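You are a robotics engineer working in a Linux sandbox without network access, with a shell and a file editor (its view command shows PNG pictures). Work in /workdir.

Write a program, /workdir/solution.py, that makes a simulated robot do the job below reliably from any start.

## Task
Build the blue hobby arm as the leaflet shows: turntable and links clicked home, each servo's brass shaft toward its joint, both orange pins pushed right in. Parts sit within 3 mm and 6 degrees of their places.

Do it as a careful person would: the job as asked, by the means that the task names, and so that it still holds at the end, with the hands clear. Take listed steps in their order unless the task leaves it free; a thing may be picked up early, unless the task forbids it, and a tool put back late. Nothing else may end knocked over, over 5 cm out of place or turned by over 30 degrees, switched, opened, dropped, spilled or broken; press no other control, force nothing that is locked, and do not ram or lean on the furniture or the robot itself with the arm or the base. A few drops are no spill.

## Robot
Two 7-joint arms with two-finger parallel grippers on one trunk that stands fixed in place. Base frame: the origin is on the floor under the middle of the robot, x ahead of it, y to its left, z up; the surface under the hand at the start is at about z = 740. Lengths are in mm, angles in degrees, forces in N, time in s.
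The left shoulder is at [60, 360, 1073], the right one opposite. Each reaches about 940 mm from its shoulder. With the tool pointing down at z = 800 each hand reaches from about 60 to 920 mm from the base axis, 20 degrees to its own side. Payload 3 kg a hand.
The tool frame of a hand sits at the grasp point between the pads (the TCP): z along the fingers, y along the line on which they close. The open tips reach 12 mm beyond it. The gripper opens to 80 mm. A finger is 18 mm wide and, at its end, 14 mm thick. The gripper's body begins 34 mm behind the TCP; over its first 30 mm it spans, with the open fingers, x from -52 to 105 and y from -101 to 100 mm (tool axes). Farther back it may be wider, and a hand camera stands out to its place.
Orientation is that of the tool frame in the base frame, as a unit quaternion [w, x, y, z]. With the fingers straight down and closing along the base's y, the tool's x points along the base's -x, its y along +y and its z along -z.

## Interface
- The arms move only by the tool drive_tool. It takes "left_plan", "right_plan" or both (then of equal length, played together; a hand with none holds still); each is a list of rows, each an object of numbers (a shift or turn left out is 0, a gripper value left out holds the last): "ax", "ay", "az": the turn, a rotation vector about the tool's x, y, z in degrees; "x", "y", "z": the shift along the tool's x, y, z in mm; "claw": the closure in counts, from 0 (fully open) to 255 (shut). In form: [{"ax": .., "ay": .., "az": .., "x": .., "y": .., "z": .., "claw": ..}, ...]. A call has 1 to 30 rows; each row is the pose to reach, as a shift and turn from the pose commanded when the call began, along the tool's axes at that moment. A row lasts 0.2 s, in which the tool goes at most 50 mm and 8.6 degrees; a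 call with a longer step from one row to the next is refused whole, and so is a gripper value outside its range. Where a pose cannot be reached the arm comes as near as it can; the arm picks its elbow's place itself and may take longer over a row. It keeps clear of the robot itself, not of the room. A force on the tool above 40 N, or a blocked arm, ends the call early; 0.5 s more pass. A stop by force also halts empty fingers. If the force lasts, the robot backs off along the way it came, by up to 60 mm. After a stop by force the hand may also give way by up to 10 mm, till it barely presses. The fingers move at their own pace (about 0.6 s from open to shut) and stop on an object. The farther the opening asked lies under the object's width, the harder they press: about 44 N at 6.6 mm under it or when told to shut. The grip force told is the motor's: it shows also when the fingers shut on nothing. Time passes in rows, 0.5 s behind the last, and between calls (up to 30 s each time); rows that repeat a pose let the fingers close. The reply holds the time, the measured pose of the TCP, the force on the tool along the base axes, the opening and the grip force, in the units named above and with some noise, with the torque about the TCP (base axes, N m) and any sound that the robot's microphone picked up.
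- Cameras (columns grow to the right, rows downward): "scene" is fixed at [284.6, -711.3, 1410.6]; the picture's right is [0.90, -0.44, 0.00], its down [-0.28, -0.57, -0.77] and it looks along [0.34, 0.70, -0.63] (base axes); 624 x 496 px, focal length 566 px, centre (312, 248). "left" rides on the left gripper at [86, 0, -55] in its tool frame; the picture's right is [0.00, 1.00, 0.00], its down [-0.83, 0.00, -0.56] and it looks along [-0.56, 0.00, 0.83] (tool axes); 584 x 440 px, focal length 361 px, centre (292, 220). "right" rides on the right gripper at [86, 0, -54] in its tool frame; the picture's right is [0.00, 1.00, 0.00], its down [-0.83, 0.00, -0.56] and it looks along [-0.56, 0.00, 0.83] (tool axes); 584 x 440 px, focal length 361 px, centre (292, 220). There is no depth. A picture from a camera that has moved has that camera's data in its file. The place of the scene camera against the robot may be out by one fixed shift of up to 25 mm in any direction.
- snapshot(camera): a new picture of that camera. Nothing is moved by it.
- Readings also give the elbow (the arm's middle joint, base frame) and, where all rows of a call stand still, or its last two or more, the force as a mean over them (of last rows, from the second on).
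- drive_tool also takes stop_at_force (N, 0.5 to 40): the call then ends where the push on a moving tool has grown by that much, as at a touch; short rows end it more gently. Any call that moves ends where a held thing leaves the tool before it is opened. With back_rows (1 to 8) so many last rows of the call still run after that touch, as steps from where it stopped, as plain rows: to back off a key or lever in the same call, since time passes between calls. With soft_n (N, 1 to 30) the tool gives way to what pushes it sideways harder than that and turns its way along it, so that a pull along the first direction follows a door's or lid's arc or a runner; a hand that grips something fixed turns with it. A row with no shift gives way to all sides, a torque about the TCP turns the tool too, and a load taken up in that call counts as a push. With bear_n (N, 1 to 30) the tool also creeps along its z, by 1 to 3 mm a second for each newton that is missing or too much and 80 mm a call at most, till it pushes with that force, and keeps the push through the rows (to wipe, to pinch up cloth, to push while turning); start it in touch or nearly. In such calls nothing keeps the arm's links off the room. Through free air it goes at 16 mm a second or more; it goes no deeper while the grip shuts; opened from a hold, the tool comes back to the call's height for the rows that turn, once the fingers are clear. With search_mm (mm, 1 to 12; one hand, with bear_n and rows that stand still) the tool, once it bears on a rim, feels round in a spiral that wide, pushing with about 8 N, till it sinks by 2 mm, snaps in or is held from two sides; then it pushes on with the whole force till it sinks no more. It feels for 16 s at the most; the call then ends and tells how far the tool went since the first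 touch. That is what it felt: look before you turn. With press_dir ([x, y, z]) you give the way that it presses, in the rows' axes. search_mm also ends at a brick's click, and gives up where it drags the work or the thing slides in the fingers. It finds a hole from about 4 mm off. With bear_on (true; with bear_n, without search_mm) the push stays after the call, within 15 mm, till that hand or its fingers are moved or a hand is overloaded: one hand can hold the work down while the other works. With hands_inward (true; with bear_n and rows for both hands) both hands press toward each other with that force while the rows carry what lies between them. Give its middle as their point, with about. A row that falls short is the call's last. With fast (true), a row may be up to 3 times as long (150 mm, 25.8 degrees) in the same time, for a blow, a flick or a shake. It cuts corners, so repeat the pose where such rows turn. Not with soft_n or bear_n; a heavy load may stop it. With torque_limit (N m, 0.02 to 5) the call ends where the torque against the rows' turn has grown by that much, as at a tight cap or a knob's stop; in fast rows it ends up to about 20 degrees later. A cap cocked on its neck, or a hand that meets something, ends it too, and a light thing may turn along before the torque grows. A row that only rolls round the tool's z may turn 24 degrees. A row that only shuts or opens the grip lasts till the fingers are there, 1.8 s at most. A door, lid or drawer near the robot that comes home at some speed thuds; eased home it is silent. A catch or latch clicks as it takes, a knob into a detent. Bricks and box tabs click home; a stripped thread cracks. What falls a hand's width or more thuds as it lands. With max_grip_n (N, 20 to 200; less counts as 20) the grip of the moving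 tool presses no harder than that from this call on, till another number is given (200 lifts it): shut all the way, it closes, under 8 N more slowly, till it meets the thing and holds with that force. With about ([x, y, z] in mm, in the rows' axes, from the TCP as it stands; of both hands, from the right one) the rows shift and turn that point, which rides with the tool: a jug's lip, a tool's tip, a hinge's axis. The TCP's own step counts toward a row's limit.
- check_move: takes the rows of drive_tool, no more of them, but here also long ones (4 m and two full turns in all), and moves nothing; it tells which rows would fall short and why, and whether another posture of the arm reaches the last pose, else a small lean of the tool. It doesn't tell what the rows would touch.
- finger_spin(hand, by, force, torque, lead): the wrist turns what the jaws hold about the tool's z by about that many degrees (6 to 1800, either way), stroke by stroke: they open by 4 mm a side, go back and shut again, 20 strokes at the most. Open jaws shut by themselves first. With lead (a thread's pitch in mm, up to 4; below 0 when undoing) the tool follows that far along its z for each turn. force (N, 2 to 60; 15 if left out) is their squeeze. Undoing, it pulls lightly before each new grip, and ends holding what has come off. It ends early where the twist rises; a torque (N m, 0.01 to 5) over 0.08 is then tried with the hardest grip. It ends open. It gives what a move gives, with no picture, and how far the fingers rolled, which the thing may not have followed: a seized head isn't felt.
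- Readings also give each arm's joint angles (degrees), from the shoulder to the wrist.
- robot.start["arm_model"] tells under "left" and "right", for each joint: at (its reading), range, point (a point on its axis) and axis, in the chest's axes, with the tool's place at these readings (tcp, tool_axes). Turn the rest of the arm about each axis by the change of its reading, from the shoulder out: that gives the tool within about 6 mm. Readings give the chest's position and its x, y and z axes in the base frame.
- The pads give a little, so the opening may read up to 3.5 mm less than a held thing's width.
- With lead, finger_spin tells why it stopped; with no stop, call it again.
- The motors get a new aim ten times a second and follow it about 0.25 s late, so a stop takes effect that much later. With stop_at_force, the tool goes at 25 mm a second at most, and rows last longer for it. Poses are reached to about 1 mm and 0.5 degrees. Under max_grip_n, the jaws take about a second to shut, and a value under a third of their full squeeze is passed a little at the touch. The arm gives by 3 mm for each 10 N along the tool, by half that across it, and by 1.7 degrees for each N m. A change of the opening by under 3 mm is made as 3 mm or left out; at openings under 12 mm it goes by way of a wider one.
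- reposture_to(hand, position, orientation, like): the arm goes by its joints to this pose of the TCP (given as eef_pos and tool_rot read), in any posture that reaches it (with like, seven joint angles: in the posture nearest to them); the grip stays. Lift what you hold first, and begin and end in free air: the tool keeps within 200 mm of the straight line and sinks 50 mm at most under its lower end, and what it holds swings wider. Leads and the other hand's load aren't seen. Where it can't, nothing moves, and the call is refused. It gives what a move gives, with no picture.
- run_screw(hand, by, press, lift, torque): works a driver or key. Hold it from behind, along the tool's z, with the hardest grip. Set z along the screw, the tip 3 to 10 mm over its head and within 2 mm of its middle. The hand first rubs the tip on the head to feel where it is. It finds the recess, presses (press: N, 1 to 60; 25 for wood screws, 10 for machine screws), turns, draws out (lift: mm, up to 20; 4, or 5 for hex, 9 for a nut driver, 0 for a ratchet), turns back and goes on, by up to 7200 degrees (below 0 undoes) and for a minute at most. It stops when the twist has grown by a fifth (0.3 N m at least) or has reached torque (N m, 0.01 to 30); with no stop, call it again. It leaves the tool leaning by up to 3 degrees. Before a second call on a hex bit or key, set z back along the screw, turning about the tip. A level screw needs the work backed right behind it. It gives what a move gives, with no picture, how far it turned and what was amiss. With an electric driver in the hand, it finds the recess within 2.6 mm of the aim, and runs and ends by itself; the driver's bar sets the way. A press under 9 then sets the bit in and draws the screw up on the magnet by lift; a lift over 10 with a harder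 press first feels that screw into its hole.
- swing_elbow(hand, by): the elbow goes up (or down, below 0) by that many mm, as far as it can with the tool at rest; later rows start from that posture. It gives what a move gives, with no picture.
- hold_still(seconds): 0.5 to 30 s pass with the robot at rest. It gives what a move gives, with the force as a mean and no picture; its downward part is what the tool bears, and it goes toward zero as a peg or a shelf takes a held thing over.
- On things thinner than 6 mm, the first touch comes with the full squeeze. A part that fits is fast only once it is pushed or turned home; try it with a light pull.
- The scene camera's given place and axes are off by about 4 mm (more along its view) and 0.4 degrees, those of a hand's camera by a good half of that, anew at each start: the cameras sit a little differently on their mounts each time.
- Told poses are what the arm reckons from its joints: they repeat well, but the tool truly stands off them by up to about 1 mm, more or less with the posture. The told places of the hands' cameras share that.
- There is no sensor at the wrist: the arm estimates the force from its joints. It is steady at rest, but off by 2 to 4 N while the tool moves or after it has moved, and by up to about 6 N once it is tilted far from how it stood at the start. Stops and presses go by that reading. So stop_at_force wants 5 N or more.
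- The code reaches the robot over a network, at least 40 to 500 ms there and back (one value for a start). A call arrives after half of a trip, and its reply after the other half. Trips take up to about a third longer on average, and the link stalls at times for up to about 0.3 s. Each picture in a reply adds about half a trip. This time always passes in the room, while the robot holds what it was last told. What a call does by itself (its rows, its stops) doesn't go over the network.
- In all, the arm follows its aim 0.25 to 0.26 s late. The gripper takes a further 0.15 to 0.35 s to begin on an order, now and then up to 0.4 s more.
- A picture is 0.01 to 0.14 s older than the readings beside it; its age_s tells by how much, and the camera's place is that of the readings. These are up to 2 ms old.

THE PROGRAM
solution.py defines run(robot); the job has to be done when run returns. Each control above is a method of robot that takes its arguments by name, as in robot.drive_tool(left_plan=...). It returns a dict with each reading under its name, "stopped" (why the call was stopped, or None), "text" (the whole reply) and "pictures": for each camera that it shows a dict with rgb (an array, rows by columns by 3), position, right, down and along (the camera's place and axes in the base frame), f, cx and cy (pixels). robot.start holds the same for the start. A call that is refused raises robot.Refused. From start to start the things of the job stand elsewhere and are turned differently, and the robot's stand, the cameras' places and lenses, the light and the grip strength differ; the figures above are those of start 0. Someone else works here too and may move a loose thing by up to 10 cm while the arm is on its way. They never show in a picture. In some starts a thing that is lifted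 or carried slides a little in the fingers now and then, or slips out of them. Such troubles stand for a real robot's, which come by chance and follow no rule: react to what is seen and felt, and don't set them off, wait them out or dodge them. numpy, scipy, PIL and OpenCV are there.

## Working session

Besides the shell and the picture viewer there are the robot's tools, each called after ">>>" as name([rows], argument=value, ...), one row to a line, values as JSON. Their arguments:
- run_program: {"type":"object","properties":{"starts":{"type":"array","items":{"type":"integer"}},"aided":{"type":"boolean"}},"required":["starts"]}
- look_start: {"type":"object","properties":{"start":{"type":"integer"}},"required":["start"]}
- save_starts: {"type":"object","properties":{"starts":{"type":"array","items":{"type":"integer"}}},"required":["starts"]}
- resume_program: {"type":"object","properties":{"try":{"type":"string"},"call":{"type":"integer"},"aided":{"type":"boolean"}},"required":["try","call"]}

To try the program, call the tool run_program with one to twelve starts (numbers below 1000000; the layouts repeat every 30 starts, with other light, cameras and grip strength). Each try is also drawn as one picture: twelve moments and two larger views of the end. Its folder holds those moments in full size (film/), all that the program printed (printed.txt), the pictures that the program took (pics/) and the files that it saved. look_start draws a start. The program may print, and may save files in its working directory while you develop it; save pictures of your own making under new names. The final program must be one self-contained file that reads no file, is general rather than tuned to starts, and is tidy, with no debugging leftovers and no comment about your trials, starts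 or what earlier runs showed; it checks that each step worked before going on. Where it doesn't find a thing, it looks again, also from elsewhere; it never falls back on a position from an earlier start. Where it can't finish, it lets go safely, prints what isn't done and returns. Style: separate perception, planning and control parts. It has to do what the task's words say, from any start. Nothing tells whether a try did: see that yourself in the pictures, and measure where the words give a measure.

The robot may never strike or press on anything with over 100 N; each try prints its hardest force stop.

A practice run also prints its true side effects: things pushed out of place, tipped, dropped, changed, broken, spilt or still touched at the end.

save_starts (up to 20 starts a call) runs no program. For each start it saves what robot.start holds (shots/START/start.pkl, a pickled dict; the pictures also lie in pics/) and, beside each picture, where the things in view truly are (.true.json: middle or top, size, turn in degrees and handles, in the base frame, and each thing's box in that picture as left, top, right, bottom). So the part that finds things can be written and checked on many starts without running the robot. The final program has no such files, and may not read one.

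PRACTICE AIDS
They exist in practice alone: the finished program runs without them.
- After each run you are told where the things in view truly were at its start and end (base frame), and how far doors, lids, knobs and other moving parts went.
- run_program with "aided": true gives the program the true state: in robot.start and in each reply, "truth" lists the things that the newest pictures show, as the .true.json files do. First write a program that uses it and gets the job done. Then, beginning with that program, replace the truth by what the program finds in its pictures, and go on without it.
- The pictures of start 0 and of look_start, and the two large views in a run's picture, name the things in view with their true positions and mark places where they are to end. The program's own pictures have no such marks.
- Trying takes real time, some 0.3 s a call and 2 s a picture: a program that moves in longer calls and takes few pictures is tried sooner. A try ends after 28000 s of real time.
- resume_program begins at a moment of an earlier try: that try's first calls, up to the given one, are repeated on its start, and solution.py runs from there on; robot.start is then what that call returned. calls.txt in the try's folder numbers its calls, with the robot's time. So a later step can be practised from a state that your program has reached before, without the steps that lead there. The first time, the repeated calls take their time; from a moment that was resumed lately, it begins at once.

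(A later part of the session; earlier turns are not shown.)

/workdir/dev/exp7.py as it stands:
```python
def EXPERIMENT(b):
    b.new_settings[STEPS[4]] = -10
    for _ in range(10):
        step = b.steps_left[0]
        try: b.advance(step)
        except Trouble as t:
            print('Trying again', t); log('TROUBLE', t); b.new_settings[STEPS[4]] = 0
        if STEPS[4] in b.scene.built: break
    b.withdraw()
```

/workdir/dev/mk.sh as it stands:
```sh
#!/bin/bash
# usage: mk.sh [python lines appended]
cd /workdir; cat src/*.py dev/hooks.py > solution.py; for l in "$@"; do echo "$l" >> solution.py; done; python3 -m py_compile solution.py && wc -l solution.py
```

View /workdir/runs/070_start185/o423_jaws.jpg

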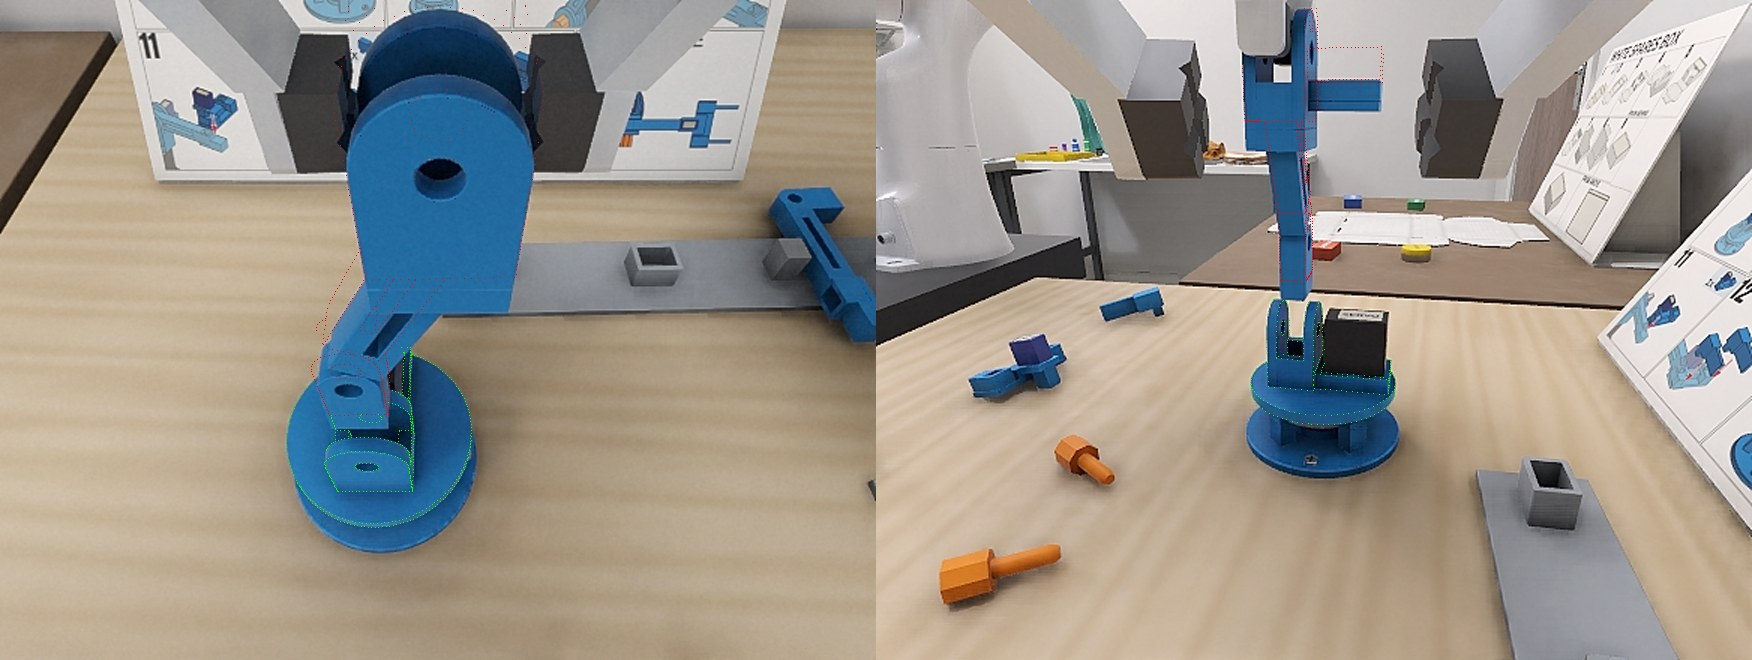

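```bash
cd /workdir && dev/mk.sh "RESUME='/workdir/runs/068_start183/cp308.pkl'" "$(cat dev/exp7.py)"
```

```text
3000 solution.py
```

>>> resume_program(try="068_start183", call=308)

```text
start 183: the program ran to its end; ended at 942 s after 178 calls; force stops 0; side effects: none; picture: runs/071_start183/film.png
truly, at the start (base frame, mm): base motor middle [577.0, 148.0, 755.0], turned 171.0 degrees; ring bearing middle [550.0, 263.0, 745.0], turned -86.0 degrees; large servo middle [778.0, 236.0, 760.0], turned 23.0 degrees; small servo middle [574.0, -34.0, 752.0], turned -89.0 degrees; gripper palm middle [831.0, -296.0, 756.0], turned 18.0 degrees; gripper finger middle [409.0, -88.0, 749.0], turned 145.0 degrees; gripper finger middle [717.0, -223.0, 749.0], turned 26.0 degrees; joint pin middle [549.0, 48.0, 748.0], turned -84.0 degrees; joint pin middle [648.0, -12.0, 748.0], turned -105.0 degrees; turntable middle [679.0, 252.0, 766.0], turned 68.0 degrees; upper arm link middle [748.0, 74.0, 759.0], turned -133.0 degrees; forearm link middle [702.0, -109.0, 748.0], turned 91.0 degrees; target cup middle [595.0, -360.0, 762.0], turned 90.0 degrees; finger stand middle [615.0, -205.0, 747.0], turned -90.0 degrees; target cup middle [705.0, -360.0, 762.0], turned 90.0 degrees; target cup middle [595.0, -440.0, 762.0], turned 90.0 degrees
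truly, at the end (base frame, mm): large servo middle [688.0, 65.0, 796.0], turned -89.0 degrees; small servo middle [574.0, -34.0, 752.0], turned -89.0 degrees; gripper palm middle [831.0, -296.0, 756.0], turned 18.0 degrees; gripper finger middle [409.0, -88.0, 749.0], turned 145.0 degrees; gripper finger middle [717.0, -223.0, 749.0], turned 26.0 degrees; joint pin middle [549.0, 48.0, 748.0], turned -84.0 degrees; joint pin middle [449.0, -203.0, 748.0], turned -149.0 degrees; turntable middle [670.0, 65.0, 796.0], turned -89.0 degrees; upper arm link middle [669.0, 48.0, 843.0], turned -89.0 degrees; forearm link middle [702.0, -109.0, 748.0], turned 91.0 degrees; target cup middle [595.0, -360.0, 762.0], turned 90.0 degrees; finger stand middle [615.0, -205.0, 747.0], turned -90.0 degrees; target cup middle [705.0, -360.0, 762.0], turned 90.0 degrees; target cup middle [595.0, -440.0, 762.0], turned 90.0 degrees; target cup middle [705.0, -440.0, 762.0], turned 90.0 degrees; grease tin middle [725.0, 500.0, 748.0], turned -80.0 degrees
truly, parts that move: white spares box right front ear turns from 90 (shut) to 0 (open) degrees: -0 at the start, -0 to -0 on the way, -0 at the end; white spares box right side turns from 90 (shut) to 0 (open) degrees: -0 at the start, -0 to -0 on the way, -0 at the end; white spares box inner wall turns from 90 (shut) to 0 (open) degrees: -0 at the start, -0 to -0 on the way, -0 at the end
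486 calls 264s; 371:Trying again the upper arm has turned
```

```bash
cd /workdir && cat src/*.py > solution.py && python3 -m py_compile solution.py && awk 'length>120' solution.py | wc -l && wc -l solution.py && cp -r src /tmp/src_072 && grep -n -i -E "open\(|pickle|truth|debug|trial|start [0-9]|TODO|imwrite|\.save\(|import " solution.py; grep -n "#" solution.py | cut -c1-160; python3 -m pyflakes solution.py 2>/dev/null | head
```

```text
0
2851 solution.py
7:import math
8:from collections import Counter
9:from contextlib import contextmanager
10:from copy import copy
11:from functools import cached_property, lru_cache, partial
12:from itertools import product
14:import cv2
15:import numpy as np
16:from scipy import ndimage
17:from scipy.sparse.csgraph import dijkstra
18:from scipy.spatial import ConvexHull, cKDTree
19:from scipy.spatial.transform import Rotation
22:# ============================================================== GEOMETRY
317:# ================================================= THE KIT AND THE HANDS
318:# In a part's own frame z is up, x is the way that the finished arm points and
319:# y runs along the pins. A pin's own z runs from its head to its tip.
642:# ============================================================ PERCEPTION
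820:# How the pictures show each colour of the kit.
1276:PLAY = 2  # degrees that a part turns in a socket
1434:# ============================================================== PLANNING
2042:# =============================================================== CONTROL
2192:# Camera places (x, y, heading, dip) high over the table: the first in the robot's frame, the others from the base.
```

>>> run_program(starts=[187,188,189,190,191,192,193,194,195,196])

```text
start 187: the program ran to its end; ended at 2078 s after 991 calls; force stops 1, the hardest at 40 N; side effects: none; picture: runs/072_start187/film.png
truly, at the start (base frame, mm): base motor middle [564.0, 94.0, 755.0], turned -171.0 degrees; ring bearing middle [458.0, 114.0, 745.0], turned 63.0 degrees; large servo middle [813.0, 170.0, 760.0], turned -130.0 degrees; small servo middle [518.0, -44.0, 752.0], turned -45.0 degrees; gripper palm middle [725.0, -189.0, 756.0], turned 91.0 degrees; gripper finger middle [605.0, 199.0, 749.0], turned 69.0 degrees; gripper finger middle [437.0, -46.0, 749.0], turned -94.0 degrees; joint pin middle [501.0, 18.0, 748.0], turned -98.0 degrees; joint pin middle [697.0, -6.0, 748.0], turned -101.0 degrees; turntable middle [712.0, 234.0, 766.0], turned -115.0 degrees; upper arm link middle [783.0, 81.0, 762.0], turned 163.0 degrees; forearm link middle [810.0, -41.0, 752.0], turned 6.0 degrees; finger stand middle [615.0, -155.0, 747.0], turned -90.0 degrees; target cup middle [595.0, -310.0, 762.0], turned 90.0 degrees; target cup middle [705.0, -310.0, 762.0], turned 90.0 degrees; link stand middle [785.0, -35.0, 753.0], turned -90.0 degrees
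truly, at the end (base frame, mm): large servo middle [688.0, 115.0, 796.0], turned -90.0 degrees; small servo middle [682.0, 87.0, 887.0], turned -89.0 degrees; gripper palm middle [655.0, -6.0, 908.0], turned -90.0 degrees; gripper finger middle [676.0, -31.0, 914.0], turned -91.0 degrees; gripper finger middle [632.0, -31.0, 914.0], turned -92.0 degrees; joint pin middle [645.0, 116.0, 806.0], turned -92.0 degrees; joint pin middle [645.0, 87.0, 894.0], turned -89.0 degrees; turntable middle [670.0, 115.0, 796.0], turned -90.0 degrees; upper arm link middle [669.0, 98.0, 843.0], turned -90.0 degrees; forearm link middle [654.0, 40.0, 884.0], turned -90.0 degrees; finger stand middle [615.0, -155.0, 747.0], turned -90.0 degrees; target cup middle [595.0, -310.0, 762.0], turned 90.0 degrees; target cup middle [705.0, -310.0, 762.0], turned 90.0 degrees; link stand middle [785.0, -35.0, 753.0], turned -90.0 degrees; target cup middle [595.0, -390.0, 762.0], turned 90.0 degrees; target cup middle [705.0, -390.0, 762.0], turned 90.0 degrees
truly, parts that move: white spares box right front ear turns from 90 (shut) to 0 (open) degrees: -0 at the start, -0 to -0 on the way, -0 at the end; white spares box right side turns from 90 (shut) to 0 (open) degrees: -0 at the start, -0 to -0 on the way, -0 at the end; white spares box right back ear turns from 90 (shut) to 0 (open) degrees: 0 at the start, 0 to 0 on the way, 0 at the end
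Trying again: the forearm has slid in the jaws.
Trying again: the forearm has slid in the jaws.
The arm is built.

start 188: the program ran to its end; ended at 2217 s after 996 calls; force stops 0; side effects: none; picture: runs/072_start188/film.png
truly, at the start (base frame, mm): base motor middle [566.0, 95.0, 755.0], turned 97.0 degrees; ring bearing middle [473.0, 18.0, 745.0], turned 67.0 degrees; large servo middle [705.0, 136.0, 760.0], turned -5.0 degrees; small servo middle [492.0, -90.0, 752.0], turned 178.0 degrees; gripper palm middle [660.0, -140.0, 756.0], turned 61.0 degrees; gripper finger middle [536.0, -215.0, 749.0], turned -156.0 degrees; gripper finger middle [570.0, -76.0, 749.0], turned -34.0 degrees; joint pin middle [535.0, -122.0, 748.0], turned -91.0 degrees; joint pin middle [580.0, -162.0, 748.0], turned -92.0 degrees; turntable middle [604.0, 190.0, 766.0], turned -107.0 degrees; upper arm link middle [731.0, -17.0, 762.0], turned 140.0 degrees; forearm link middle [743.0, -127.0, 753.0], turned -32.0 degrees; finger stand middle [565.0, -255.0, 747.0], turned -90.0 degrees; target cup middle [545.0, -410.0, 762.0], turned 90.0 degrees; target cup middle [655.0, -410.0, 762.0], turned 90.0 degrees; link stand middle [735.0, -135.0, 753.0], turned -90.0 degrees
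truly, at the end (base frame, mm): large servo middle [638.0, 16.0, 796.0], turned -90.0 degrees; small servo middle [632.0, -12.0, 887.0], turned -90.0 degrees; gripper palm middle [604.0, -106.0, 908.0], turned -91.0 degrees; gripper finger middle [625.0, -132.0, 914.0], turned -91.0 degrees; gripper finger middle [582.0, -131.0, 914.0], turned -90.0 degrees; joint pin middle [595.0, 15.0, 806.0], turned -91.0 degrees; joint pin middle [595.0, -13.0, 894.0], turned -90.0 degrees; turntable middle [620.0, 15.0, 796.0], turned -90.0 degrees; upper arm link middle [619.0, -2.0, 843.0], turned -90.0 degrees; forearm link middle [604.0, -60.0, 884.0], turned -90.0 degrees; finger stand middle [565.0, -255.0, 747.0], turned -90.0 degrees; target cup middle [545.0, -410.0, 762.0], turned 90.0 degrees; target cup middle [655.0, -410.0, 762.0], turned 90.0 degrees; link stand middle [735.0, -135.0, 753.0], turned -90.0 degrees; screw pack middle [555.0, 445.0, 748.0], turned -98.0 degrees; grease tin middle [675.0, 450.0, 748.0], turned -80.0 degrees
truly, parts that move: white spares box inner wall turns from 90 (shut) to 0 (open) degrees: -0 at the start, -0 to -0 on the way, -0 at the end; white spares box wall top turns from 90 (shut) to 0 (open) degrees: -0 at the start, -0 to -0 on the way, -0 at the end; white spares box right front ear turns from 90 (shut) to 0 (open) degrees: -0 at the start, -0 to -0 on the way, -0 at the end; white spares box right side turns from 90 (shut) to 0 (open) degrees: -0 at the start, -0 to -0 on the way, -0 at the end; white spares box front wall turns from 90 (shut) to 0 (open) degrees: -0 at the start, -0 to -0 on the way, -0 at the end
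The arm is built.

start 189: the program ran to its end; ended at 1904 s after 965 calls; force stops 0; side effects: none; picture: runs/072_start189/film.png
truly, at the start (base frame, mm): base motor middle [653.0, -149.0, 755.0], turned -25.0 degrees; ring bearing middle [562.0, 135.0, 745.0], turned 154.0 degrees; large servo middle [759.0, 102.0, 760.0], turned 74.0 degrees; small servo middle [497.0, -19.0, 752.0], turned -158.0 degrees; gripper palm middle [746.0, -432.0, 756.0], turned 159.0 degrees; gripper finger middle [604.0, -242.0, 749.0], turned 177.0 degrees; gripper finger middle [645.0, -353.0, 749.0], turned -178.0 degrees; joint pin middle [448.0, -126.0, 748.0], turned -100.0 degrees; joint pin middle [429.0, -177.0, 748.0], turned -113.0 degrees; turntable middle [672.0, 111.0, 766.0], turned -102.0 degrees; upper arm link middle [718.0, -17.0, 759.0], turned 52.0 degrees; forearm link middle [759.0, -147.0, 752.0], turned 133.0 degrees; finger stand middle [565.0, -305.0, 747.0], turned -90.0 degrees; grease tin middle [675.0, 400.0, 748.0], turned -80.0 degrees; screw pack middle [555.0, 395.0, 748.0], turned -98.0 degrees; target cup middle [545.0, -460.0, 762.0], turned 90.0 degrees
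truly, at the end (base frame, mm): large servo middle [638.0, -35.0, 796.0], turned -90.0 degrees; small servo middle [632.0, -63.0, 887.0], turned -90.0 degrees; gripper palm middle [604.0, -156.0, 908.0], turned -90.0 degrees; gripper finger middle [627.0, -181.0, 914.0], turned -88.0 degrees; gripper finger middle [582.0, -182.0, 914.0], turned -89.0 degrees; joint pin middle [595.0, -35.0, 806.0], turned -93.0 degrees; joint pin middle [595.0, -63.0, 894.0], turned -89.0 degrees; turntable middle [620.0, -35.0, 796.0], turned -90.0 degrees; upper arm link middle [619.0, -52.0, 843.0], turned -90.0 degrees; forearm link middle [604.0, -111.0, 884.0], turned -90.0 degrees; finger stand middle [565.0, -305.0, 747.0], turned -90.0 degrees; screw pack middle [555.0, 395.0, 748.0], turned -98.0 degrees; target cup middle [545.0, -460.0, 762.0], turned 90.0 degrees
truly, parts that move: white spares box inner wall turns from 90 (shut) to 0 (open) degrees: -0 at the start, -0 to -0 on the way, -0 at the end; white spares box front wall turns from 90 (shut) to 0 (open) degrees: -0 at the start, -0 to -0 on the way, -0 at the end; white spares box right side turns from 90 (shut) to 0 (open) degrees: -0 at the start, -0 to -0 on the way, -0 at the end; white spares box right back ear turns from 90 (shut) to 0 (open) degrees: 0 at the start, 0 to 0 on the way, 0 at the end; white spares box right front ear turns from 90 (shut) to 0 (open) degrees: -0 at the start, -0 to -0 on the way, -0 at the end; white spares box lid flap turns from 90 (shut) to 0 (open) degrees: 0 at the start, 0 to 0 on the way, 0 at the end; white spares box wall top turns from 90 (shut) to 0 (open) degrees: -0 at the start, -0 to -0 on the way, -0 at the end
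The arm is built.

start 190: the program ran to its end; ended at 2095 s after 1019 calls; force stops 0; side effects: none; picture: runs/072_start190/film.png
truly, at the start (base frame, mm): base motor middle [467.0, 161.0, 755.0], turned 11.0 degrees; ring bearing middle [498.0, 41.0, 745.0], turned -179.0 degrees; large servo middle [673.0, 48.0, 760.0], turned 135.0 degrees; small servo middle [671.0, -109.0, 752.0], turned 101.0 degrees; gripper palm middle [675.0, -379.0, 756.0], turned 30.0 degrees; gripper finger middle [640.0, -164.0, 749.0], turned -153.0 degrees; gripper finger middle [516.0, -37.0, 749.0], turned 173.0 degrees; joint pin middle [430.0, -88.0, 748.0], turned -90.0 degrees; joint pin middle [520.0, -118.0, 748.0], turned -114.0 degrees; turntable middle [696.0, 155.0, 766.0], turned -129.0 degrees; upper arm link middle [756.0, -102.0, 812.0], turned -90.0 degrees; forearm link middle [773.0, -211.0, 752.0], turned 94.0 degrees; finger stand middle [565.0, -305.0, 747.0], turned -90.0 degrees; screw pack middle [555.0, 395.0, 748.0], turned -98.0 degrees; grease tin middle [675.0, 400.0, 748.0], turned -80.0 degrees; link stand middle [741.0, -216.0, 753.0], turned -90.0 degrees
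truly, at the end (base frame, mm): ring bearing middle [620.0, -35.0, 765.0], turned 137.0 degrees; large servo middle [638.0, -35.0, 796.0], turned -91.0 degrees; small servo middle [632.0, -63.0, 887.0], turned -90.0 degrees; gripper palm middle [603.0, -156.0, 908.0], turned -88.0 degrees; gripper finger middle [582.0, -182.0, 914.0], turned -89.0 degrees; gripper finger middle [626.0, -181.0, 914.0], turned -88.0 degrees; joint pin middle [594.0, -63.0, 894.0], turned -91.0 degrees; joint pin middle [595.0, -35.0, 806.0], turned -92.0 degrees; turntable middle [620.0, -35.0, 796.0], turned -91.0 degrees; upper arm link middle [619.0, -52.0, 843.0], turned -91.0 degrees; forearm link middle [603.0, -110.0, 884.0], turned -91.0 degrees; finger stand middle [565.0, -305.0, 747.0], turned -90.0 degrees; screw pack middle [555.0, 395.0, 748.0], turned -98.0 degrees; grease tin middle [675.0, 400.0, 748.0], turned -80.0 degrees; target cup middle [655.0, -460.0, 762.0], turned 90.0 degrees; link stand middle [741.0, -216.0, 753.0], turned -90.0 degrees
truly, parts that move: white spares box inner wall turns from 90 (shut) to 0 (open) degrees: -0 at the start, -0 to -0 on the way, -0 at the end; white spares box wall top turns from 90 (shut) to 0 (open) degrees: -0 at the start, -0 to -0 on the way, -0 at the end; white spares box front wall turns from 90 (shut) to 0 (open) degrees: -0 at the start, -0 to -0 on the way, -0 at the end; white spares box right front ear turns from 90 (shut) to 0 (open) degrees: -0 at the start, -0 to -0 on the way, -0 at the end; white spares box right side turns from 90 (shut) to 0 (open) degrees: -0 at the start, -0 to -0 on the way, -0 at the end; white spares box right back ear turns from 90 (shut) to 0 (open) degrees: 0 at the start, 0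 to 0 on the way, 0 at the end
Trying again: the ring bearing is not where it was.
Trying again: the right arm stopped: stopped (right hand): the held thing left the tool; the commanded pose is now the measured one.
Trying again: the small servo slipped out.
Trying again: the gripper finger is not where it was.
The arm is built.

start 191: the program ran to its end; ended at 2053 s after 1043 calls; force stops 0; side effects: none; picture: runs/072_start191/film.png
truly, at the start (base frame, mm): base motor middle [508.0, 149.0, 755.0], turned -156.0 degrees; ring bearing middle [492.0, 18.0, 745.0], turned 98.0 degrees; large servo middle [732.0, 105.0, 760.0], turned 114.0 degrees; small servo middle [469.0, -60.0, 752.0], turned -89.0 degrees; gripper palm middle [651.0, -343.0, 756.0], turned -67.0 degrees; gripper finger middle [830.0, -290.0, 749.0], turned 80.0 degrees; gripper finger middle [600.0, -159.0, 749.0], turned -90.0 degrees; joint pin middle [534.0, -124.0, 748.0], turned -109.0 degrees; joint pin middle [412.0, -106.0, 748.0], turned -126.0 degrees; turntable middle [625.0, 163.0, 766.0], turned 95.0 degrees; upper arm link middle [733.0, 15.0, 759.0], turned 8.0 degrees; forearm link middle [690.0, -154.0, 751.0], turned 78.0 degrees; finger stand middle [565.0, -255.0, 747.0], turned -90.0 degrees; target cup middle [545.0, -410.0, 762.0], turned 90.0 degrees; link stand middle [735.0, -135.0, 753.0], turned -90.0 degrees; screw pack middle [555.0, 445.0, 748.0], turned -98.0 degrees
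truly, at the end (base frame, mm): large servo middle [638.0, 15.0, 796.0], turned -90.0 degrees; small servo middle [632.0, -13.0, 887.0], turned -91.0 degrees; gripper palm middle [604.0, -106.0, 908.0], turned -88.0 degrees; gripper finger middle [628.0, -130.0, 914.0], turned -87.0 degrees; gripper finger middle [583.0, -132.0, 914.0], turned -90.0 degrees; joint pin middle [595.0, 16.0, 806.0], turned -92.0 degrees; joint pin middle [595.0, -13.0, 894.0], turned -90.0 degrees; turntable middle [620.0, 15.0, 796.0], turned -90.0 degrees; upper arm link middle [619.0, -2.0, 843.0], turned -90.0 degrees; forearm link middle [604.0, -60.0, 884.0], turned -90.0 degrees; finger stand middle [565.0, -255.0, 747.0], turned -90.0 degrees; target cup middle [545.0, -410.0, 762.0], turned 90.0 degrees; link stand middle [735.0, -135.0, 753.0], turned -90.0 degrees; target cup middle [655.0, -410.0, 762.0], turned 90.0 degrees; screw pack middle [555.0, 445.0, 748.0], turned -98.0 degrees
truly, parts that move: white spares box inner wall turns from 90 (shut) to 0 (open) degrees: -0 at the start, -0 to -0 on the way, -0 at the end; white spares box wall top turns from 90 (shut) to 0 (open) degrees: -0 at the start, -0 to -0 on the way, -0 at the end; white spares box right front ear turns from 90 (shut) to 0 (open) degrees: -0 at the start, -0 to -0 on the way, -0 at the end; white spares box right side turns from 90 (shut) to 0 (open) degrees: -0 at the start, -0 to -0 on the way, -0 at the end; white spares box front wall turns from 90 (shut) to 0 (open) degrees: -0 at the start, -0 to -0 on the way, -0 at the end; white spares box right back ear turns from 90 (shut) to 0 (open) degrees: 0 at the start, 0 to 0 on the way, 0 at the end
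Trying again: the base motor slipped out.
Trying again: the upper arm slipped out.
The arm is built.

start 192: the program ran to its end; ended at 2025 s after 1004 calls; force stops 0; side effects: none; picture: runs/072_start192/film.png
truly, at the start (base frame, mm): base motor middle [564.0, 171.0, 755.0], turned 56.0 degrees; ring bearing middle [614.0, 104.0, 745.0], turned 84.0 degrees; large servo middle [722.0, 24.0, 760.0], turned 104.0 degrees; small servo middle [439.0, -4.0, 752.0], turned -114.0 degrees; gripper palm middle [626.0, -96.0, 756.0], turned -166.0 degrees; gripper finger middle [873.0, -369.0, 749.0], turned -68.0 degrees; gripper finger middle [532.0, -266.0, 749.0], turned -32.0 degrees; joint pin middle [548.0, -71.0, 748.0], turned -83.0 degrees; joint pin middle [551.0, -168.0, 748.0], turned -110.0 degrees; turntable middle [720.0, 106.0, 766.0], turned -107.0 degrees; upper arm link middle [850.0, -107.0, 767.0], turned -21.0 degrees; forearm link middle [807.0, -263.0, 752.0], turned -147.0 degrees; finger stand middle [615.0, -305.0, 747.0], turned -90.0 degrees; target cup middle [595.0, -460.0, 762.0], turned 90.0 degrees; target cup middle [705.0, -460.0, 762.0], turned 90.0 degrees; screw pack middle [605.0, 395.0, 748.0], turned -98.0 degrees
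truly, at the end (base frame, mm): large servo middle [688.0, -34.0, 796.0], turned -90.0 degrees; small servo middle [682.0, -63.0, 887.0], turned -90.0 degrees; gripper palm middle [655.0, -156.0, 908.0], turned -90.0 degrees; gripper finger middle [633.0, -181.0, 914.0], turned -91.0 degrees; gripper finger middle [676.0, -181.0, 914.0], turned -92.0 degrees; joint pin middle [645.0, -35.0, 806.0], turned -93.0 degrees; joint pin middle [645.0, -63.0, 894.0], turned -89.0 degrees; turntable middle [670.0, -35.0, 796.0], turned -90.0 degrees; upper arm link middle [669.0, -52.0, 843.0], turned -90.0 degrees; forearm link middle [655.0, -110.0, 884.0], turned -89.0 degrees; finger stand middle [615.0, -305.0, 747.0], turned -90.0 degrees; target cup middle [595.0, -460.0, 762.0], turned 90.0 degrees; target cup middle [705.0, -460.0, 762.0], turned 90.0 degrees; screw pack middle [605.0, 395.0, 748.0], turned -98.0 degrees
truly, parts that move: white spares box inner wall turns from 90 (shut) to 0 (open) degrees: -0 at the start, -0 to -0 on the way, -0 at the end; white spares box wall top turns from 90 (shut) to 0 (open) degrees: -0 at the start, -0 to -0 on the way, -0 at the end; white spares box right front ear turns from 90 (shut) to 0 (open) degrees: -0 at the start, -0 to -0 on the way, -0 at the end; white spares box right side turns from 90 (shut) to 0 (open) degrees: -0 at the start, -0 to -0 on the way, -0 at the end
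Trying again: the upper arm has slid in the jaws.
Trying again: the forearm has slid in the jaws.
Trying again: the forearm has slid in the jaws.
Trying again: the right arm stopped: stopped (right hand): the held thing left the tool; the commanded pose is now the measured one.
Trying again: the gripper finger slipped out.
The arm is built.

start 193: the program ran to its end; ended at 2034 s after 1028 calls; force stops 0; side effects: none; picture: runs/072_start193/film.png
truly, at the start (base frame, mm): base motor middle [627.0, -130.0, 755.0], turned -142.0 degrees; ring bearing middle [518.0, 138.0, 745.0], turned 94.0 degrees; large servo middle [664.0, 9.0, 760.0], turned -160.0 degrees; small servo middle [546.0, -104.0, 752.0], turned -96.0 degrees; gripper palm middle [636.0, -389.0, 756.0], turned 179.0 degrees; gripper finger middle [586.0, -372.0, 749.0], turned 102.0 degrees; gripper finger middle [452.0, -105.0, 749.0], turned 168.0 degrees; joint pin middle [508.0, -49.0, 748.0], turned -88.0 degrees; joint pin middle [496.0, -201.0, 748.0], turned -91.0 degrees; turntable middle [640.0, 127.0, 766.0], turned -83.0 degrees; upper arm link middle [757.0, -8.0, 762.0], turned 74.0 degrees; forearm link middle [717.0, -211.0, 752.0], turned -110.0 degrees; finger stand middle [565.0, -305.0, 747.0], turned -90.0 degrees; target cup middle [545.0, -460.0, 762.0], turned 90.0 degrees; target cup middle [655.0, -460.0, 762.0], turned 90.0 degrees; link stand middle [748.0, -168.0, 753.0], turned -95.0 degrees
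truly, at the end (base frame, mm): large servo middle [638.0, -35.0, 796.0], turned -90.0 degrees; small servo middle [632.0, -63.0, 887.0], turned -90.0 degrees; gripper palm middle [604.0, -156.0, 908.0], turned -90.0 degrees; gripper finger middle [582.0, -182.0, 914.0], turned -90.0 degrees; gripper finger middle [626.0, -181.0, 914.0], turned -89.0 degrees; joint pin middle [595.0, -35.0, 806.0], turned -93.0 degrees; joint pin middle [595.0, -63.0, 894.0], turned -89.0 degrees; turntable middle [620.0, -35.0, 796.0], turned -90.0 degrees; upper arm link middle [619.0, -52.0, 843.0], turned -90.0 degrees; forearm link middle [604.0, -110.0, 884.0], turned -90.0 degrees; finger stand middle [565.0, -305.0, 747.0], turned -90.0 degrees; target cup middle [545.0, -460.0, 762.0], turned 90.0 degrees; target cup middle [655.0, -460.0, 762.0], turned 90.0 degrees; link stand middle [748.0, -168.0, 753.0], turned -95.0 degrees; target cup middle [545.0, -540.0, 762.0], turned 90.0 degrees; target cup middle [655.0, -540.0, 762.0], turned 90.0 degrees
truly, parts that move: white spares box inner wall turns from 90 (shut) to 0 (open) degrees: -0 at the start, -0 to -0 on the way, -0 at the end; white spares box wall top turns from 90 (shut) to 0 (open) degrees: -0 at the start, -0 to -0 on the way, -0 at the end; white spares box front wall turns from 90 (shut) to 0 (open) degrees: -0 at the start, -0 to -0 on the way, -0 at the end; white spares box right front ear turns from 90 (shut) to 0 (open) degrees: -0 at the start, -0 to -0 on the way, -0 at the end; white spares box right side turns from 90 (shut) to 0 (open) degrees: -0 at the start, -0 to -0 on the way, -0 at the end; white spares box right back ear turns from 90 (shut) to 0 (open) degrees: 0 at the start, 0 to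 0 on the way, 0 at the end
The arm is built.

start 194: the program ran to its end; ended at 2187 s after 1100 calls; force stops 0; side effects: none; picture: runs/072_start194/film.png
truly, at the start (base frame, mm): base motor middle [556.0, 110.0, 755.0], turned -159.0 degrees; ring bearing middle [440.0, -82.0, 745.0], turned 174.0 degrees; large servo middle [787.0, 124.0, 760.0], turned -137.0 degrees; small servo middle [523.0, -38.0, 752.0], turned 178.0 degrees; gripper palm middle [664.0, -317.0, 756.0], turned 32.0 degrees; gripper finger middle [621.0, -79.0, 749.0], turned 108.0 degrees; gripper finger middle [643.0, -186.0, 749.0], turned -85.0 degrees; joint pin middle [448.0, 6.0, 748.0], turned -90.0 degrees; joint pin middle [456.0, -162.0, 748.0], turned -105.0 degrees; turntable middle [686.0, 189.0, 766.0], turned -109.0 degrees; upper arm link middle [736.0, 46.0, 759.0], turned -174.0 degrees; forearm link middle [771.0, -77.0, 752.0], turned -59.0 degrees; finger stand middle [565.0, -255.0, 747.0], turned -90.0 degrees; link stand middle [735.0, -135.0, 753.0], turned -90.0 degrees; target cup middle [655.0, -410.0, 762.0], turned 90.0 degrees; target cup middle [545.0, -410.0, 762.0], turned 90.0 degrees
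truly, at the end (base frame, mm): large servo middle [638.0, 15.0, 796.0], turned -90.0 degrees; small servo middle [632.0, -13.0, 887.0], turned -90.0 degrees; gripper palm middle [603.0, -106.0, 908.0], turned -90.0 degrees; gripper finger middle [625.0, -131.0, 914.0], turned -90.0 degrees; gripper finger middle [581.0, -131.0, 914.0], turned -90.0 degrees; joint pin middle [595.0, 15.0, 806.0], turned -93.0 degrees; joint pin middle [595.0, -13.0, 894.0], turned -90.0 degrees; turntable middle [620.0, 15.0, 796.0], turned -90.0 degrees; upper arm link middle [619.0, -2.0, 843.0], turned -90.0 degrees; forearm link middle [604.0, -60.0, 884.0], turned -90.0 degrees; finger stand middle [565.0, -255.0, 747.0], turned -90.0 degrees
truly, parts that move: white spares box inner wall turns from 90 (shut) to 0 (open) degrees: -0 at the start, -0 to -0 on the way, -0 at the end; white spares box wall top turns from 90 (shut) to 0 (open) degrees: -0 at the start, -0 to -0 on the way, -0 at the end; white spares box right front ear turns from 90 (shut) to 0 (open) degrees: -0 at the start, -0 to -0 on the way, -0 at the end; white spares box right side turns from 90 (shut) to 0 (open) degrees: -0 at the start, -0 to -0 on the way, -0 at the end; white spares box front wall turns from 90 (shut) to 0 (open) degrees: -0 at the start, -0 to -0 on the way, -0 at the end; white spares box right back ear turns from 90 (shut) to 0 (open) degrees: 0 at the start, 0 to 0 on the way, 0 at the end
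Trying again: the upper arm slipped out.
Trying again: the right arm stopped: stopped (right hand): the held thing left the tool; the commanded pose is now the measured one.
Trying again: the small servo slipped out.
Trying again: the base motor slipped out.
The arm is built.

start 195: the program ran to its end; ended at 2345 s after 1020 calls; force stops 0; side effects: none; picture: runs/072_start195/film.png
truly, at the start (base frame, mm): base motor middle [689.0, 66.0, 755.0], turned -112.0 degrees; ring bearing middle [450.0, 96.0, 745.0], turned 170.0 degrees; large servo middle [743.0, 160.0, 760.0], turned -51.0 degrees; small servo middle [600.0, -131.0, 752.0], turned -18.0 degrees; gripper palm middle [423.0, -82.0, 756.0], turned -25.0 degrees; gripper finger middle [617.0, 34.0, 746.0], turned 41.0 degrees; gripper finger middle [638.0, -244.0, 749.0], turned -115.0 degrees; joint pin middle [500.0, -143.0, 748.0], turned -116.0 degrees; joint pin middle [539.0, -202.0, 748.0], turned -107.0 degrees; turntable middle [558.0, 142.0, 766.0], turned 72.0 degrees; upper arm link middle [738.0, 0.0, 767.0], turned 106.0 degrees; forearm link middle [778.0, -267.0, 751.0], turned 90.0 degrees; finger stand middle [565.0, -305.0, 747.0], turned -90.0 degrees; target cup middle [545.0, -460.0, 762.0], turned 90.0 degrees; screw pack middle [555.0, 395.0, 748.0], turned -98.0 degrees; link stand middle [742.0, -217.0, 753.0], turned -87.0 degrees
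truly, at the end (base frame, mm): large servo middle [638.0, -35.0, 796.0], turned -91.0 degrees; small servo middle [632.0, -64.0, 887.0], turned -91.0 degrees; gripper palm middle [603.0, -156.0, 908.0], turned -90.0 degrees; gripper finger middle [625.0, -181.0, 914.0], turned -89.0 degrees; gripper finger middle [581.0, -181.0, 914.0], turned -89.0 degrees; joint pin middle [595.0, -35.0, 806.0], turned -94.0 degrees; joint pin middle [594.0, -63.0, 894.0], turned -89.0 degrees; turntable middle [620.0, -35.0, 796.0], turned -91.0 degrees; upper arm link middle [619.0, -52.0, 843.0], turned -91.0 degrees; forearm link middle [604.0, -110.0, 884.0], turned -90.0 degrees; finger stand middle [565.0, -305.0, 747.0], turned -90.0 degrees; target cup middle [545.0, -460.0, 762.0], turned 90.0 degrees; screw pack middle [555.0, 395.0, 748.0], turned -98.0 degrees; target cup middle [655.0, -460.0, 762.0], turned 90.0 degrees; link stand middle [742.0, -217.0, 753.0], turned -87.0 degrees
truly, parts that move: white spares box inner wall turns from 90 (shut) to 0 (open) degrees: -0 at the start, -0 to -0 on the way, -0 at the end; white spares box wall top turns from 90 (shut) to 0 (open) degrees: -0 at the start, -0 to -0 on the way, -0 at the end; white spares box front wall turns from 90 (shut) to 0 (open) degrees: -0 at the start, -0 to -0 on the way, -0 at the end; white spares box right front ear turns from 90 (shut) to 0 (open) degrees: -0 at the start, -0 to -0 on the way, -0 at the end; white spares box right side turns from 90 (shut) to 0 (open) degrees: -0 at the start, -0 to -0 on the way, -0 at the end; white spares box right back ear turns from 90 (shut) to 0 (open) degrees: 0 at the start, 0 to 0 on the way, 0 at the end; white spares box right lid wing turns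 from 90 (shut) to 0 (open) degrees: 0 at the start, 0 to 0 on the way, 0 at the end
The arm is built.

start 196: the program ran to its end; ended at 2124 s after 1019 calls; force stops 0; side effects: none; picture: runs/072_start196/film.png
truly, at the start (base frame, mm): base motor middle [524.0, -7.0, 755.0], turned -48.0 degrees; ring bearing middle [577.0, 74.0, 745.0], turned -115.0 degrees; large servo middle [707.0, 11.0, 760.0], turned 152.0 degrees; small servo middle [562.0, -139.0, 752.0], turned -72.0 degrees; gripper palm middle [653.0, -378.0, 756.0], turned 155.0 degrees; gripper finger middle [443.0, -393.0, 752.0], turned -22.0 degrees; gripper finger middle [471.0, -134.0, 749.0], turned 107.0 degrees; joint pin middle [598.0, -261.0, 748.0], turned -56.0 degrees; joint pin middle [663.0, -287.0, 748.0], turned -97.0 degrees; turntable middle [729.0, 123.0, 766.0], turned 122.0 degrees; upper arm link middle [750.0, -121.0, 812.0], turned -90.0 degrees; forearm link middle [774.0, -246.0, 750.0], turned -81.0 degrees; target cup middle [545.0, -510.0, 762.0], turned 90.0 degrees; finger stand middle [453.0, -362.0, 747.0], turned -79.0 degrees; target cup middle [655.0, -510.0, 762.0], turned 90.0 degrees; link stand middle [735.0, -235.0, 753.0], turned -90.0 degrees
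truly, at the end (base frame, mm): large servo middle [638.0, -84.0, 796.0], turned -90.0 degrees; small servo middle [632.0, -113.0, 887.0], turned -90.0 degrees; gripper palm middle [604.0, -206.0, 908.0], turned -89.0 degrees; gripper finger middle [582.0, -232.0, 914.0], turned -89.0 degrees; gripper finger middle [626.0, -231.0, 914.0], turned -89.0 degrees; joint pin middle [595.0, -85.0, 806.0], turned -93.0 degrees; joint pin middle [595.0, -113.0, 894.0], turned -89.0 degrees; turntable middle [620.0, -85.0, 796.0], turned -90.0 degrees; upper arm link middle [619.0, -102.0, 843.0], turned -90.0 degrees; forearm link middle [604.0, -160.0, 884.0], turned -90.0 degrees; target cup middle [545.0, -510.0, 762.0], turned 90.0 degrees; finger stand middle [453.0, -362.0, 747.0], turned -79.0 degrees; target cup middle [655.0, -510.0, 762.0], turned 90.0 degrees; link stand middle [735.0, -235.0, 753.0], turned -90.0 degrees; target cup middle [545.0, -590.0, 762.0], turned 90.0 degrees; target cup middle [655.0, -590.0, 762.0], turned 90.0 degrees
truly, parts that move: white spares box inner wall turns from 90 (shut) to 0 (open) degrees: -0 at the start, -0 to -0 on the way, -0 at the end; white spares box wall top turns from 90 (shut) to 0 (open) degrees: -0 at the start, -0 to -0 on the way, -0 at the end; white spares box right front ear turns from 90 (shut) to 0 (open) degrees: -0 at the start, -0 to -0 on the way, -0 at the end; white spares box right side turns from 90 (shut) to 0 (open) degrees: -0 at the start, -0 to -0 on the way, -0 at the end; white spares box right back ear turns from 90 (shut) to 0 (open) degrees: 0 at the start, 0 to 0 on the way, 0 at the end; white spares box right lid wing turns from 90 (shut) to 0 (open) degrees: 0 at the start,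 0 to 0 on the way, 0 at the end; white spares box front wall turns from 90 (shut) to 0 (open) degrees: -0 at the start, -0 to -0 on the way, -0 at the end
Trying again: the right arm stopped: stopped (right hand): the held thing left the tool; the commanded pose is now the measured one.
Trying again: the base motor slipped out.
The arm is built.
```

```bash
cd /workdir && ls runs/072_start187 && head -5 runs/072_start187/calls.txt | cut -c1-250; grep -n -i -E "force above|overload|40 N|blocked|FORCE" runs/072_start187/calls.txt | grep -v stop_at_force | cut -c1-300 | head; for s in 187 188 189 190 191 192 193 194 195 196; do echo $s $(grep -o -i -E "heard: [a-z ,]+" runs/072_start$s/calls.txt | sort | uniq -c); done
```

```text
calls.txt
film
film.png
pics
printed.txt
solution.py
1 2.7 s reposture_to
2 4.7 s reposture_to
3 4.8 s snapshot
4 7.1 s reposture_to
5 9.9 s reposture_to
187
188
189
190
191
192
193
194
195
196
```

View /workdir/runs/072_start194/film.png

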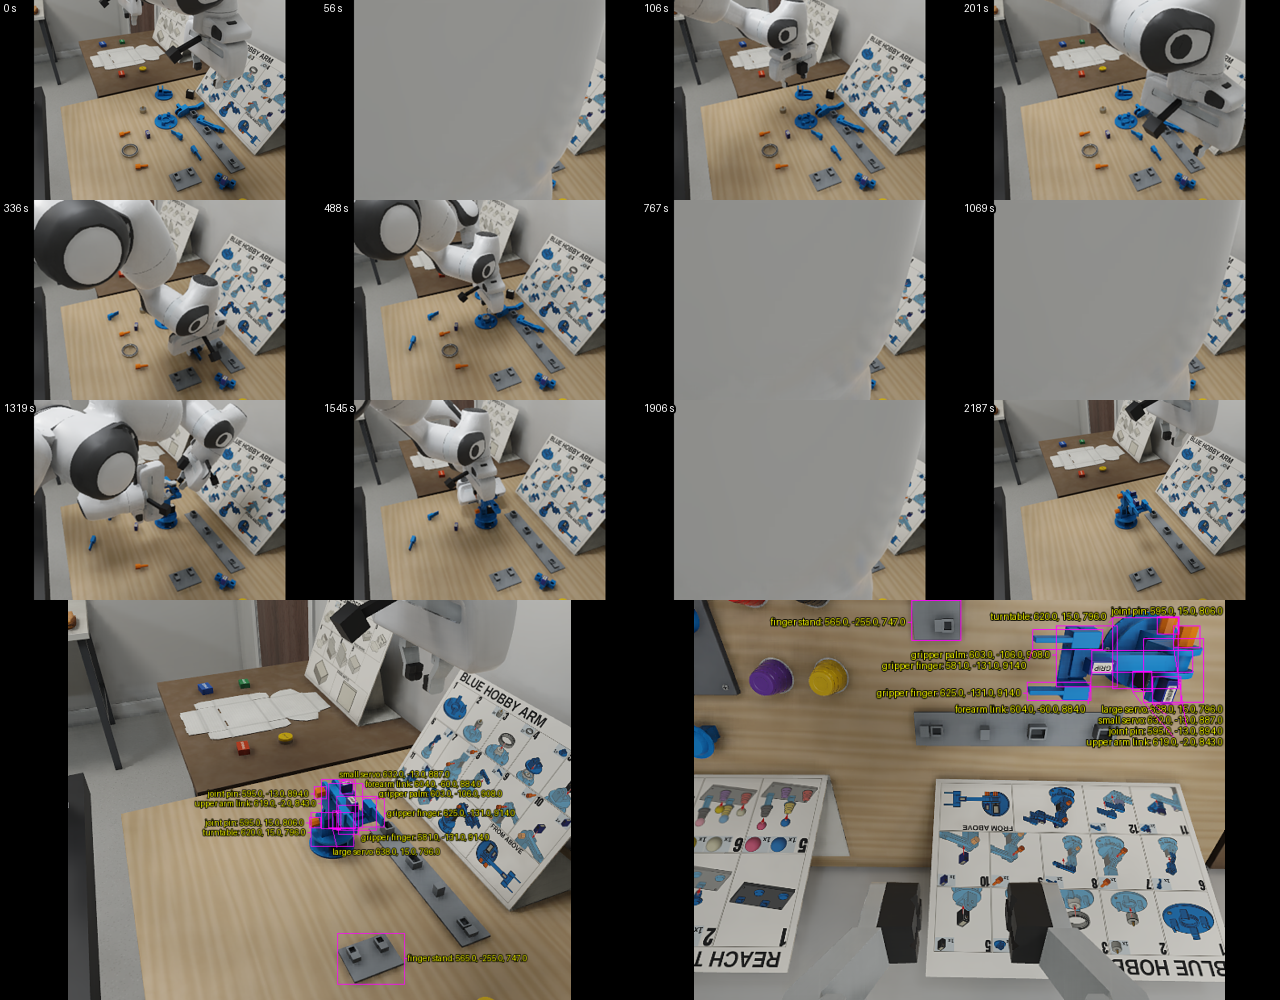

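View /workdir/runs/072_start187/film.png

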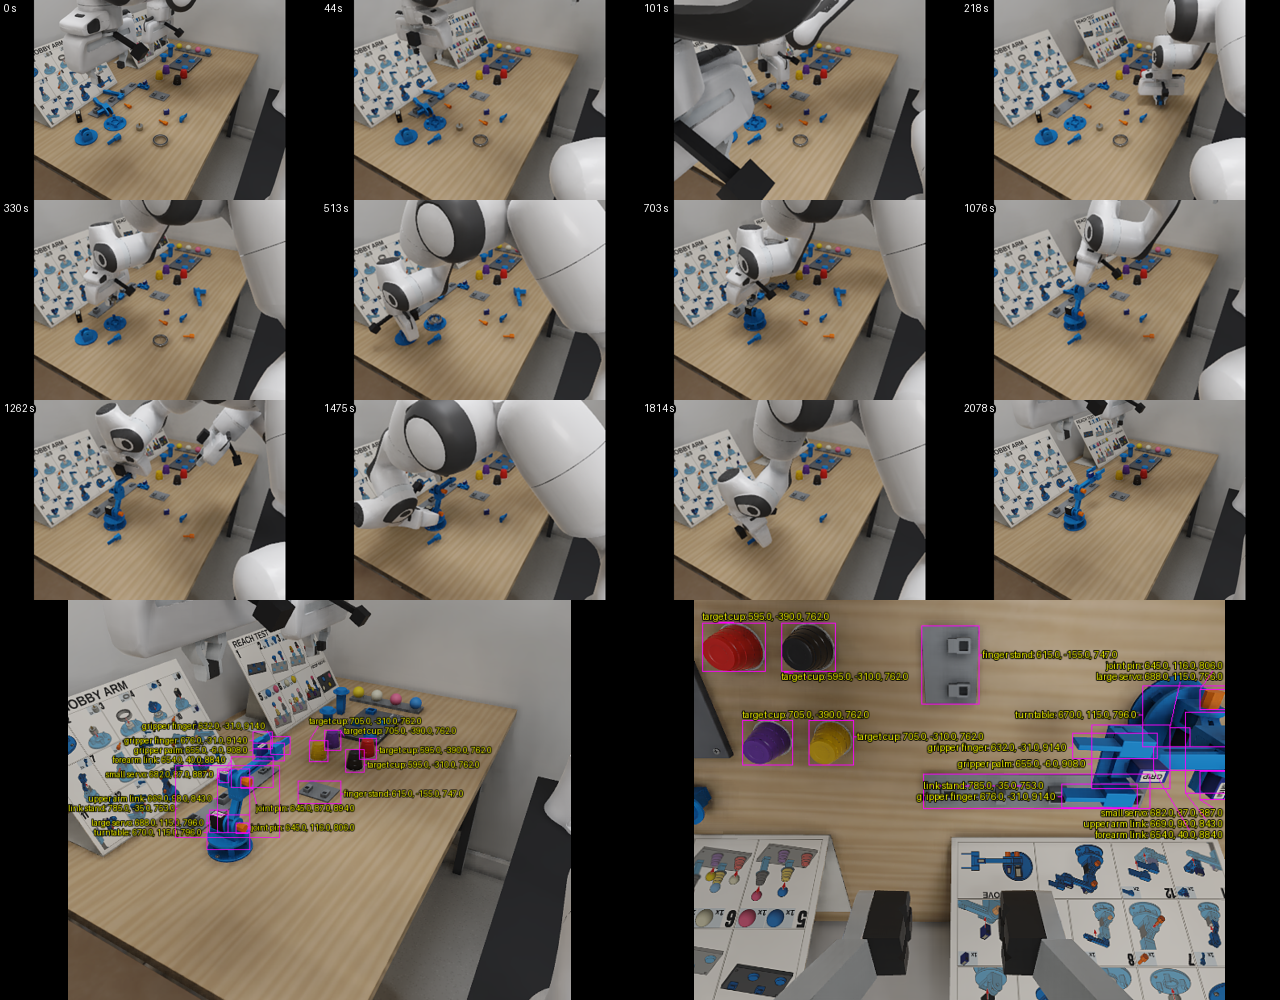

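```bash
cd /workdir && cmp solution.py runs/072_start196/solution.py && echo "solution.py is the file that was tried" && tail -12 solution.py && cat runs/072_start*/printed.txt | sort | uniq -c | sort -rn | cut -c1-120
```

```text
solution.py is the file that was tried
                print(f"While withdrawing: {trouble}.")


def run(robot):
    builder = Builder(robot)
    try:
        builder.build()
        print("The arm is built.")
    except Exception as trouble:
        parts = ", ".join(step.kind.name for step in builder.steps_left)
        print(f"Not done: {trouble}. Still to be fitted: {parts or 'nothing'}.")
    builder.withdraw()
     10 The arm is built.
      4 Trying again: the right arm stopped: stopped (right hand): the held thing left the tool; the commanded pose is n
      4 Trying again: the forearm has slid in the jaws.
      3 Trying again: the base motor slipped out.
      2 Trying again: the upper arm slipped out.
      2 Trying again: the small servo slipped out.
      1 Trying again: the upper arm has slid in the jaws.
      1 Trying again: the ring bearing is not where it was.
      1 Trying again: the gripper finger slipped out.
      1 Trying again: the gripper finger is not where it was.
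```

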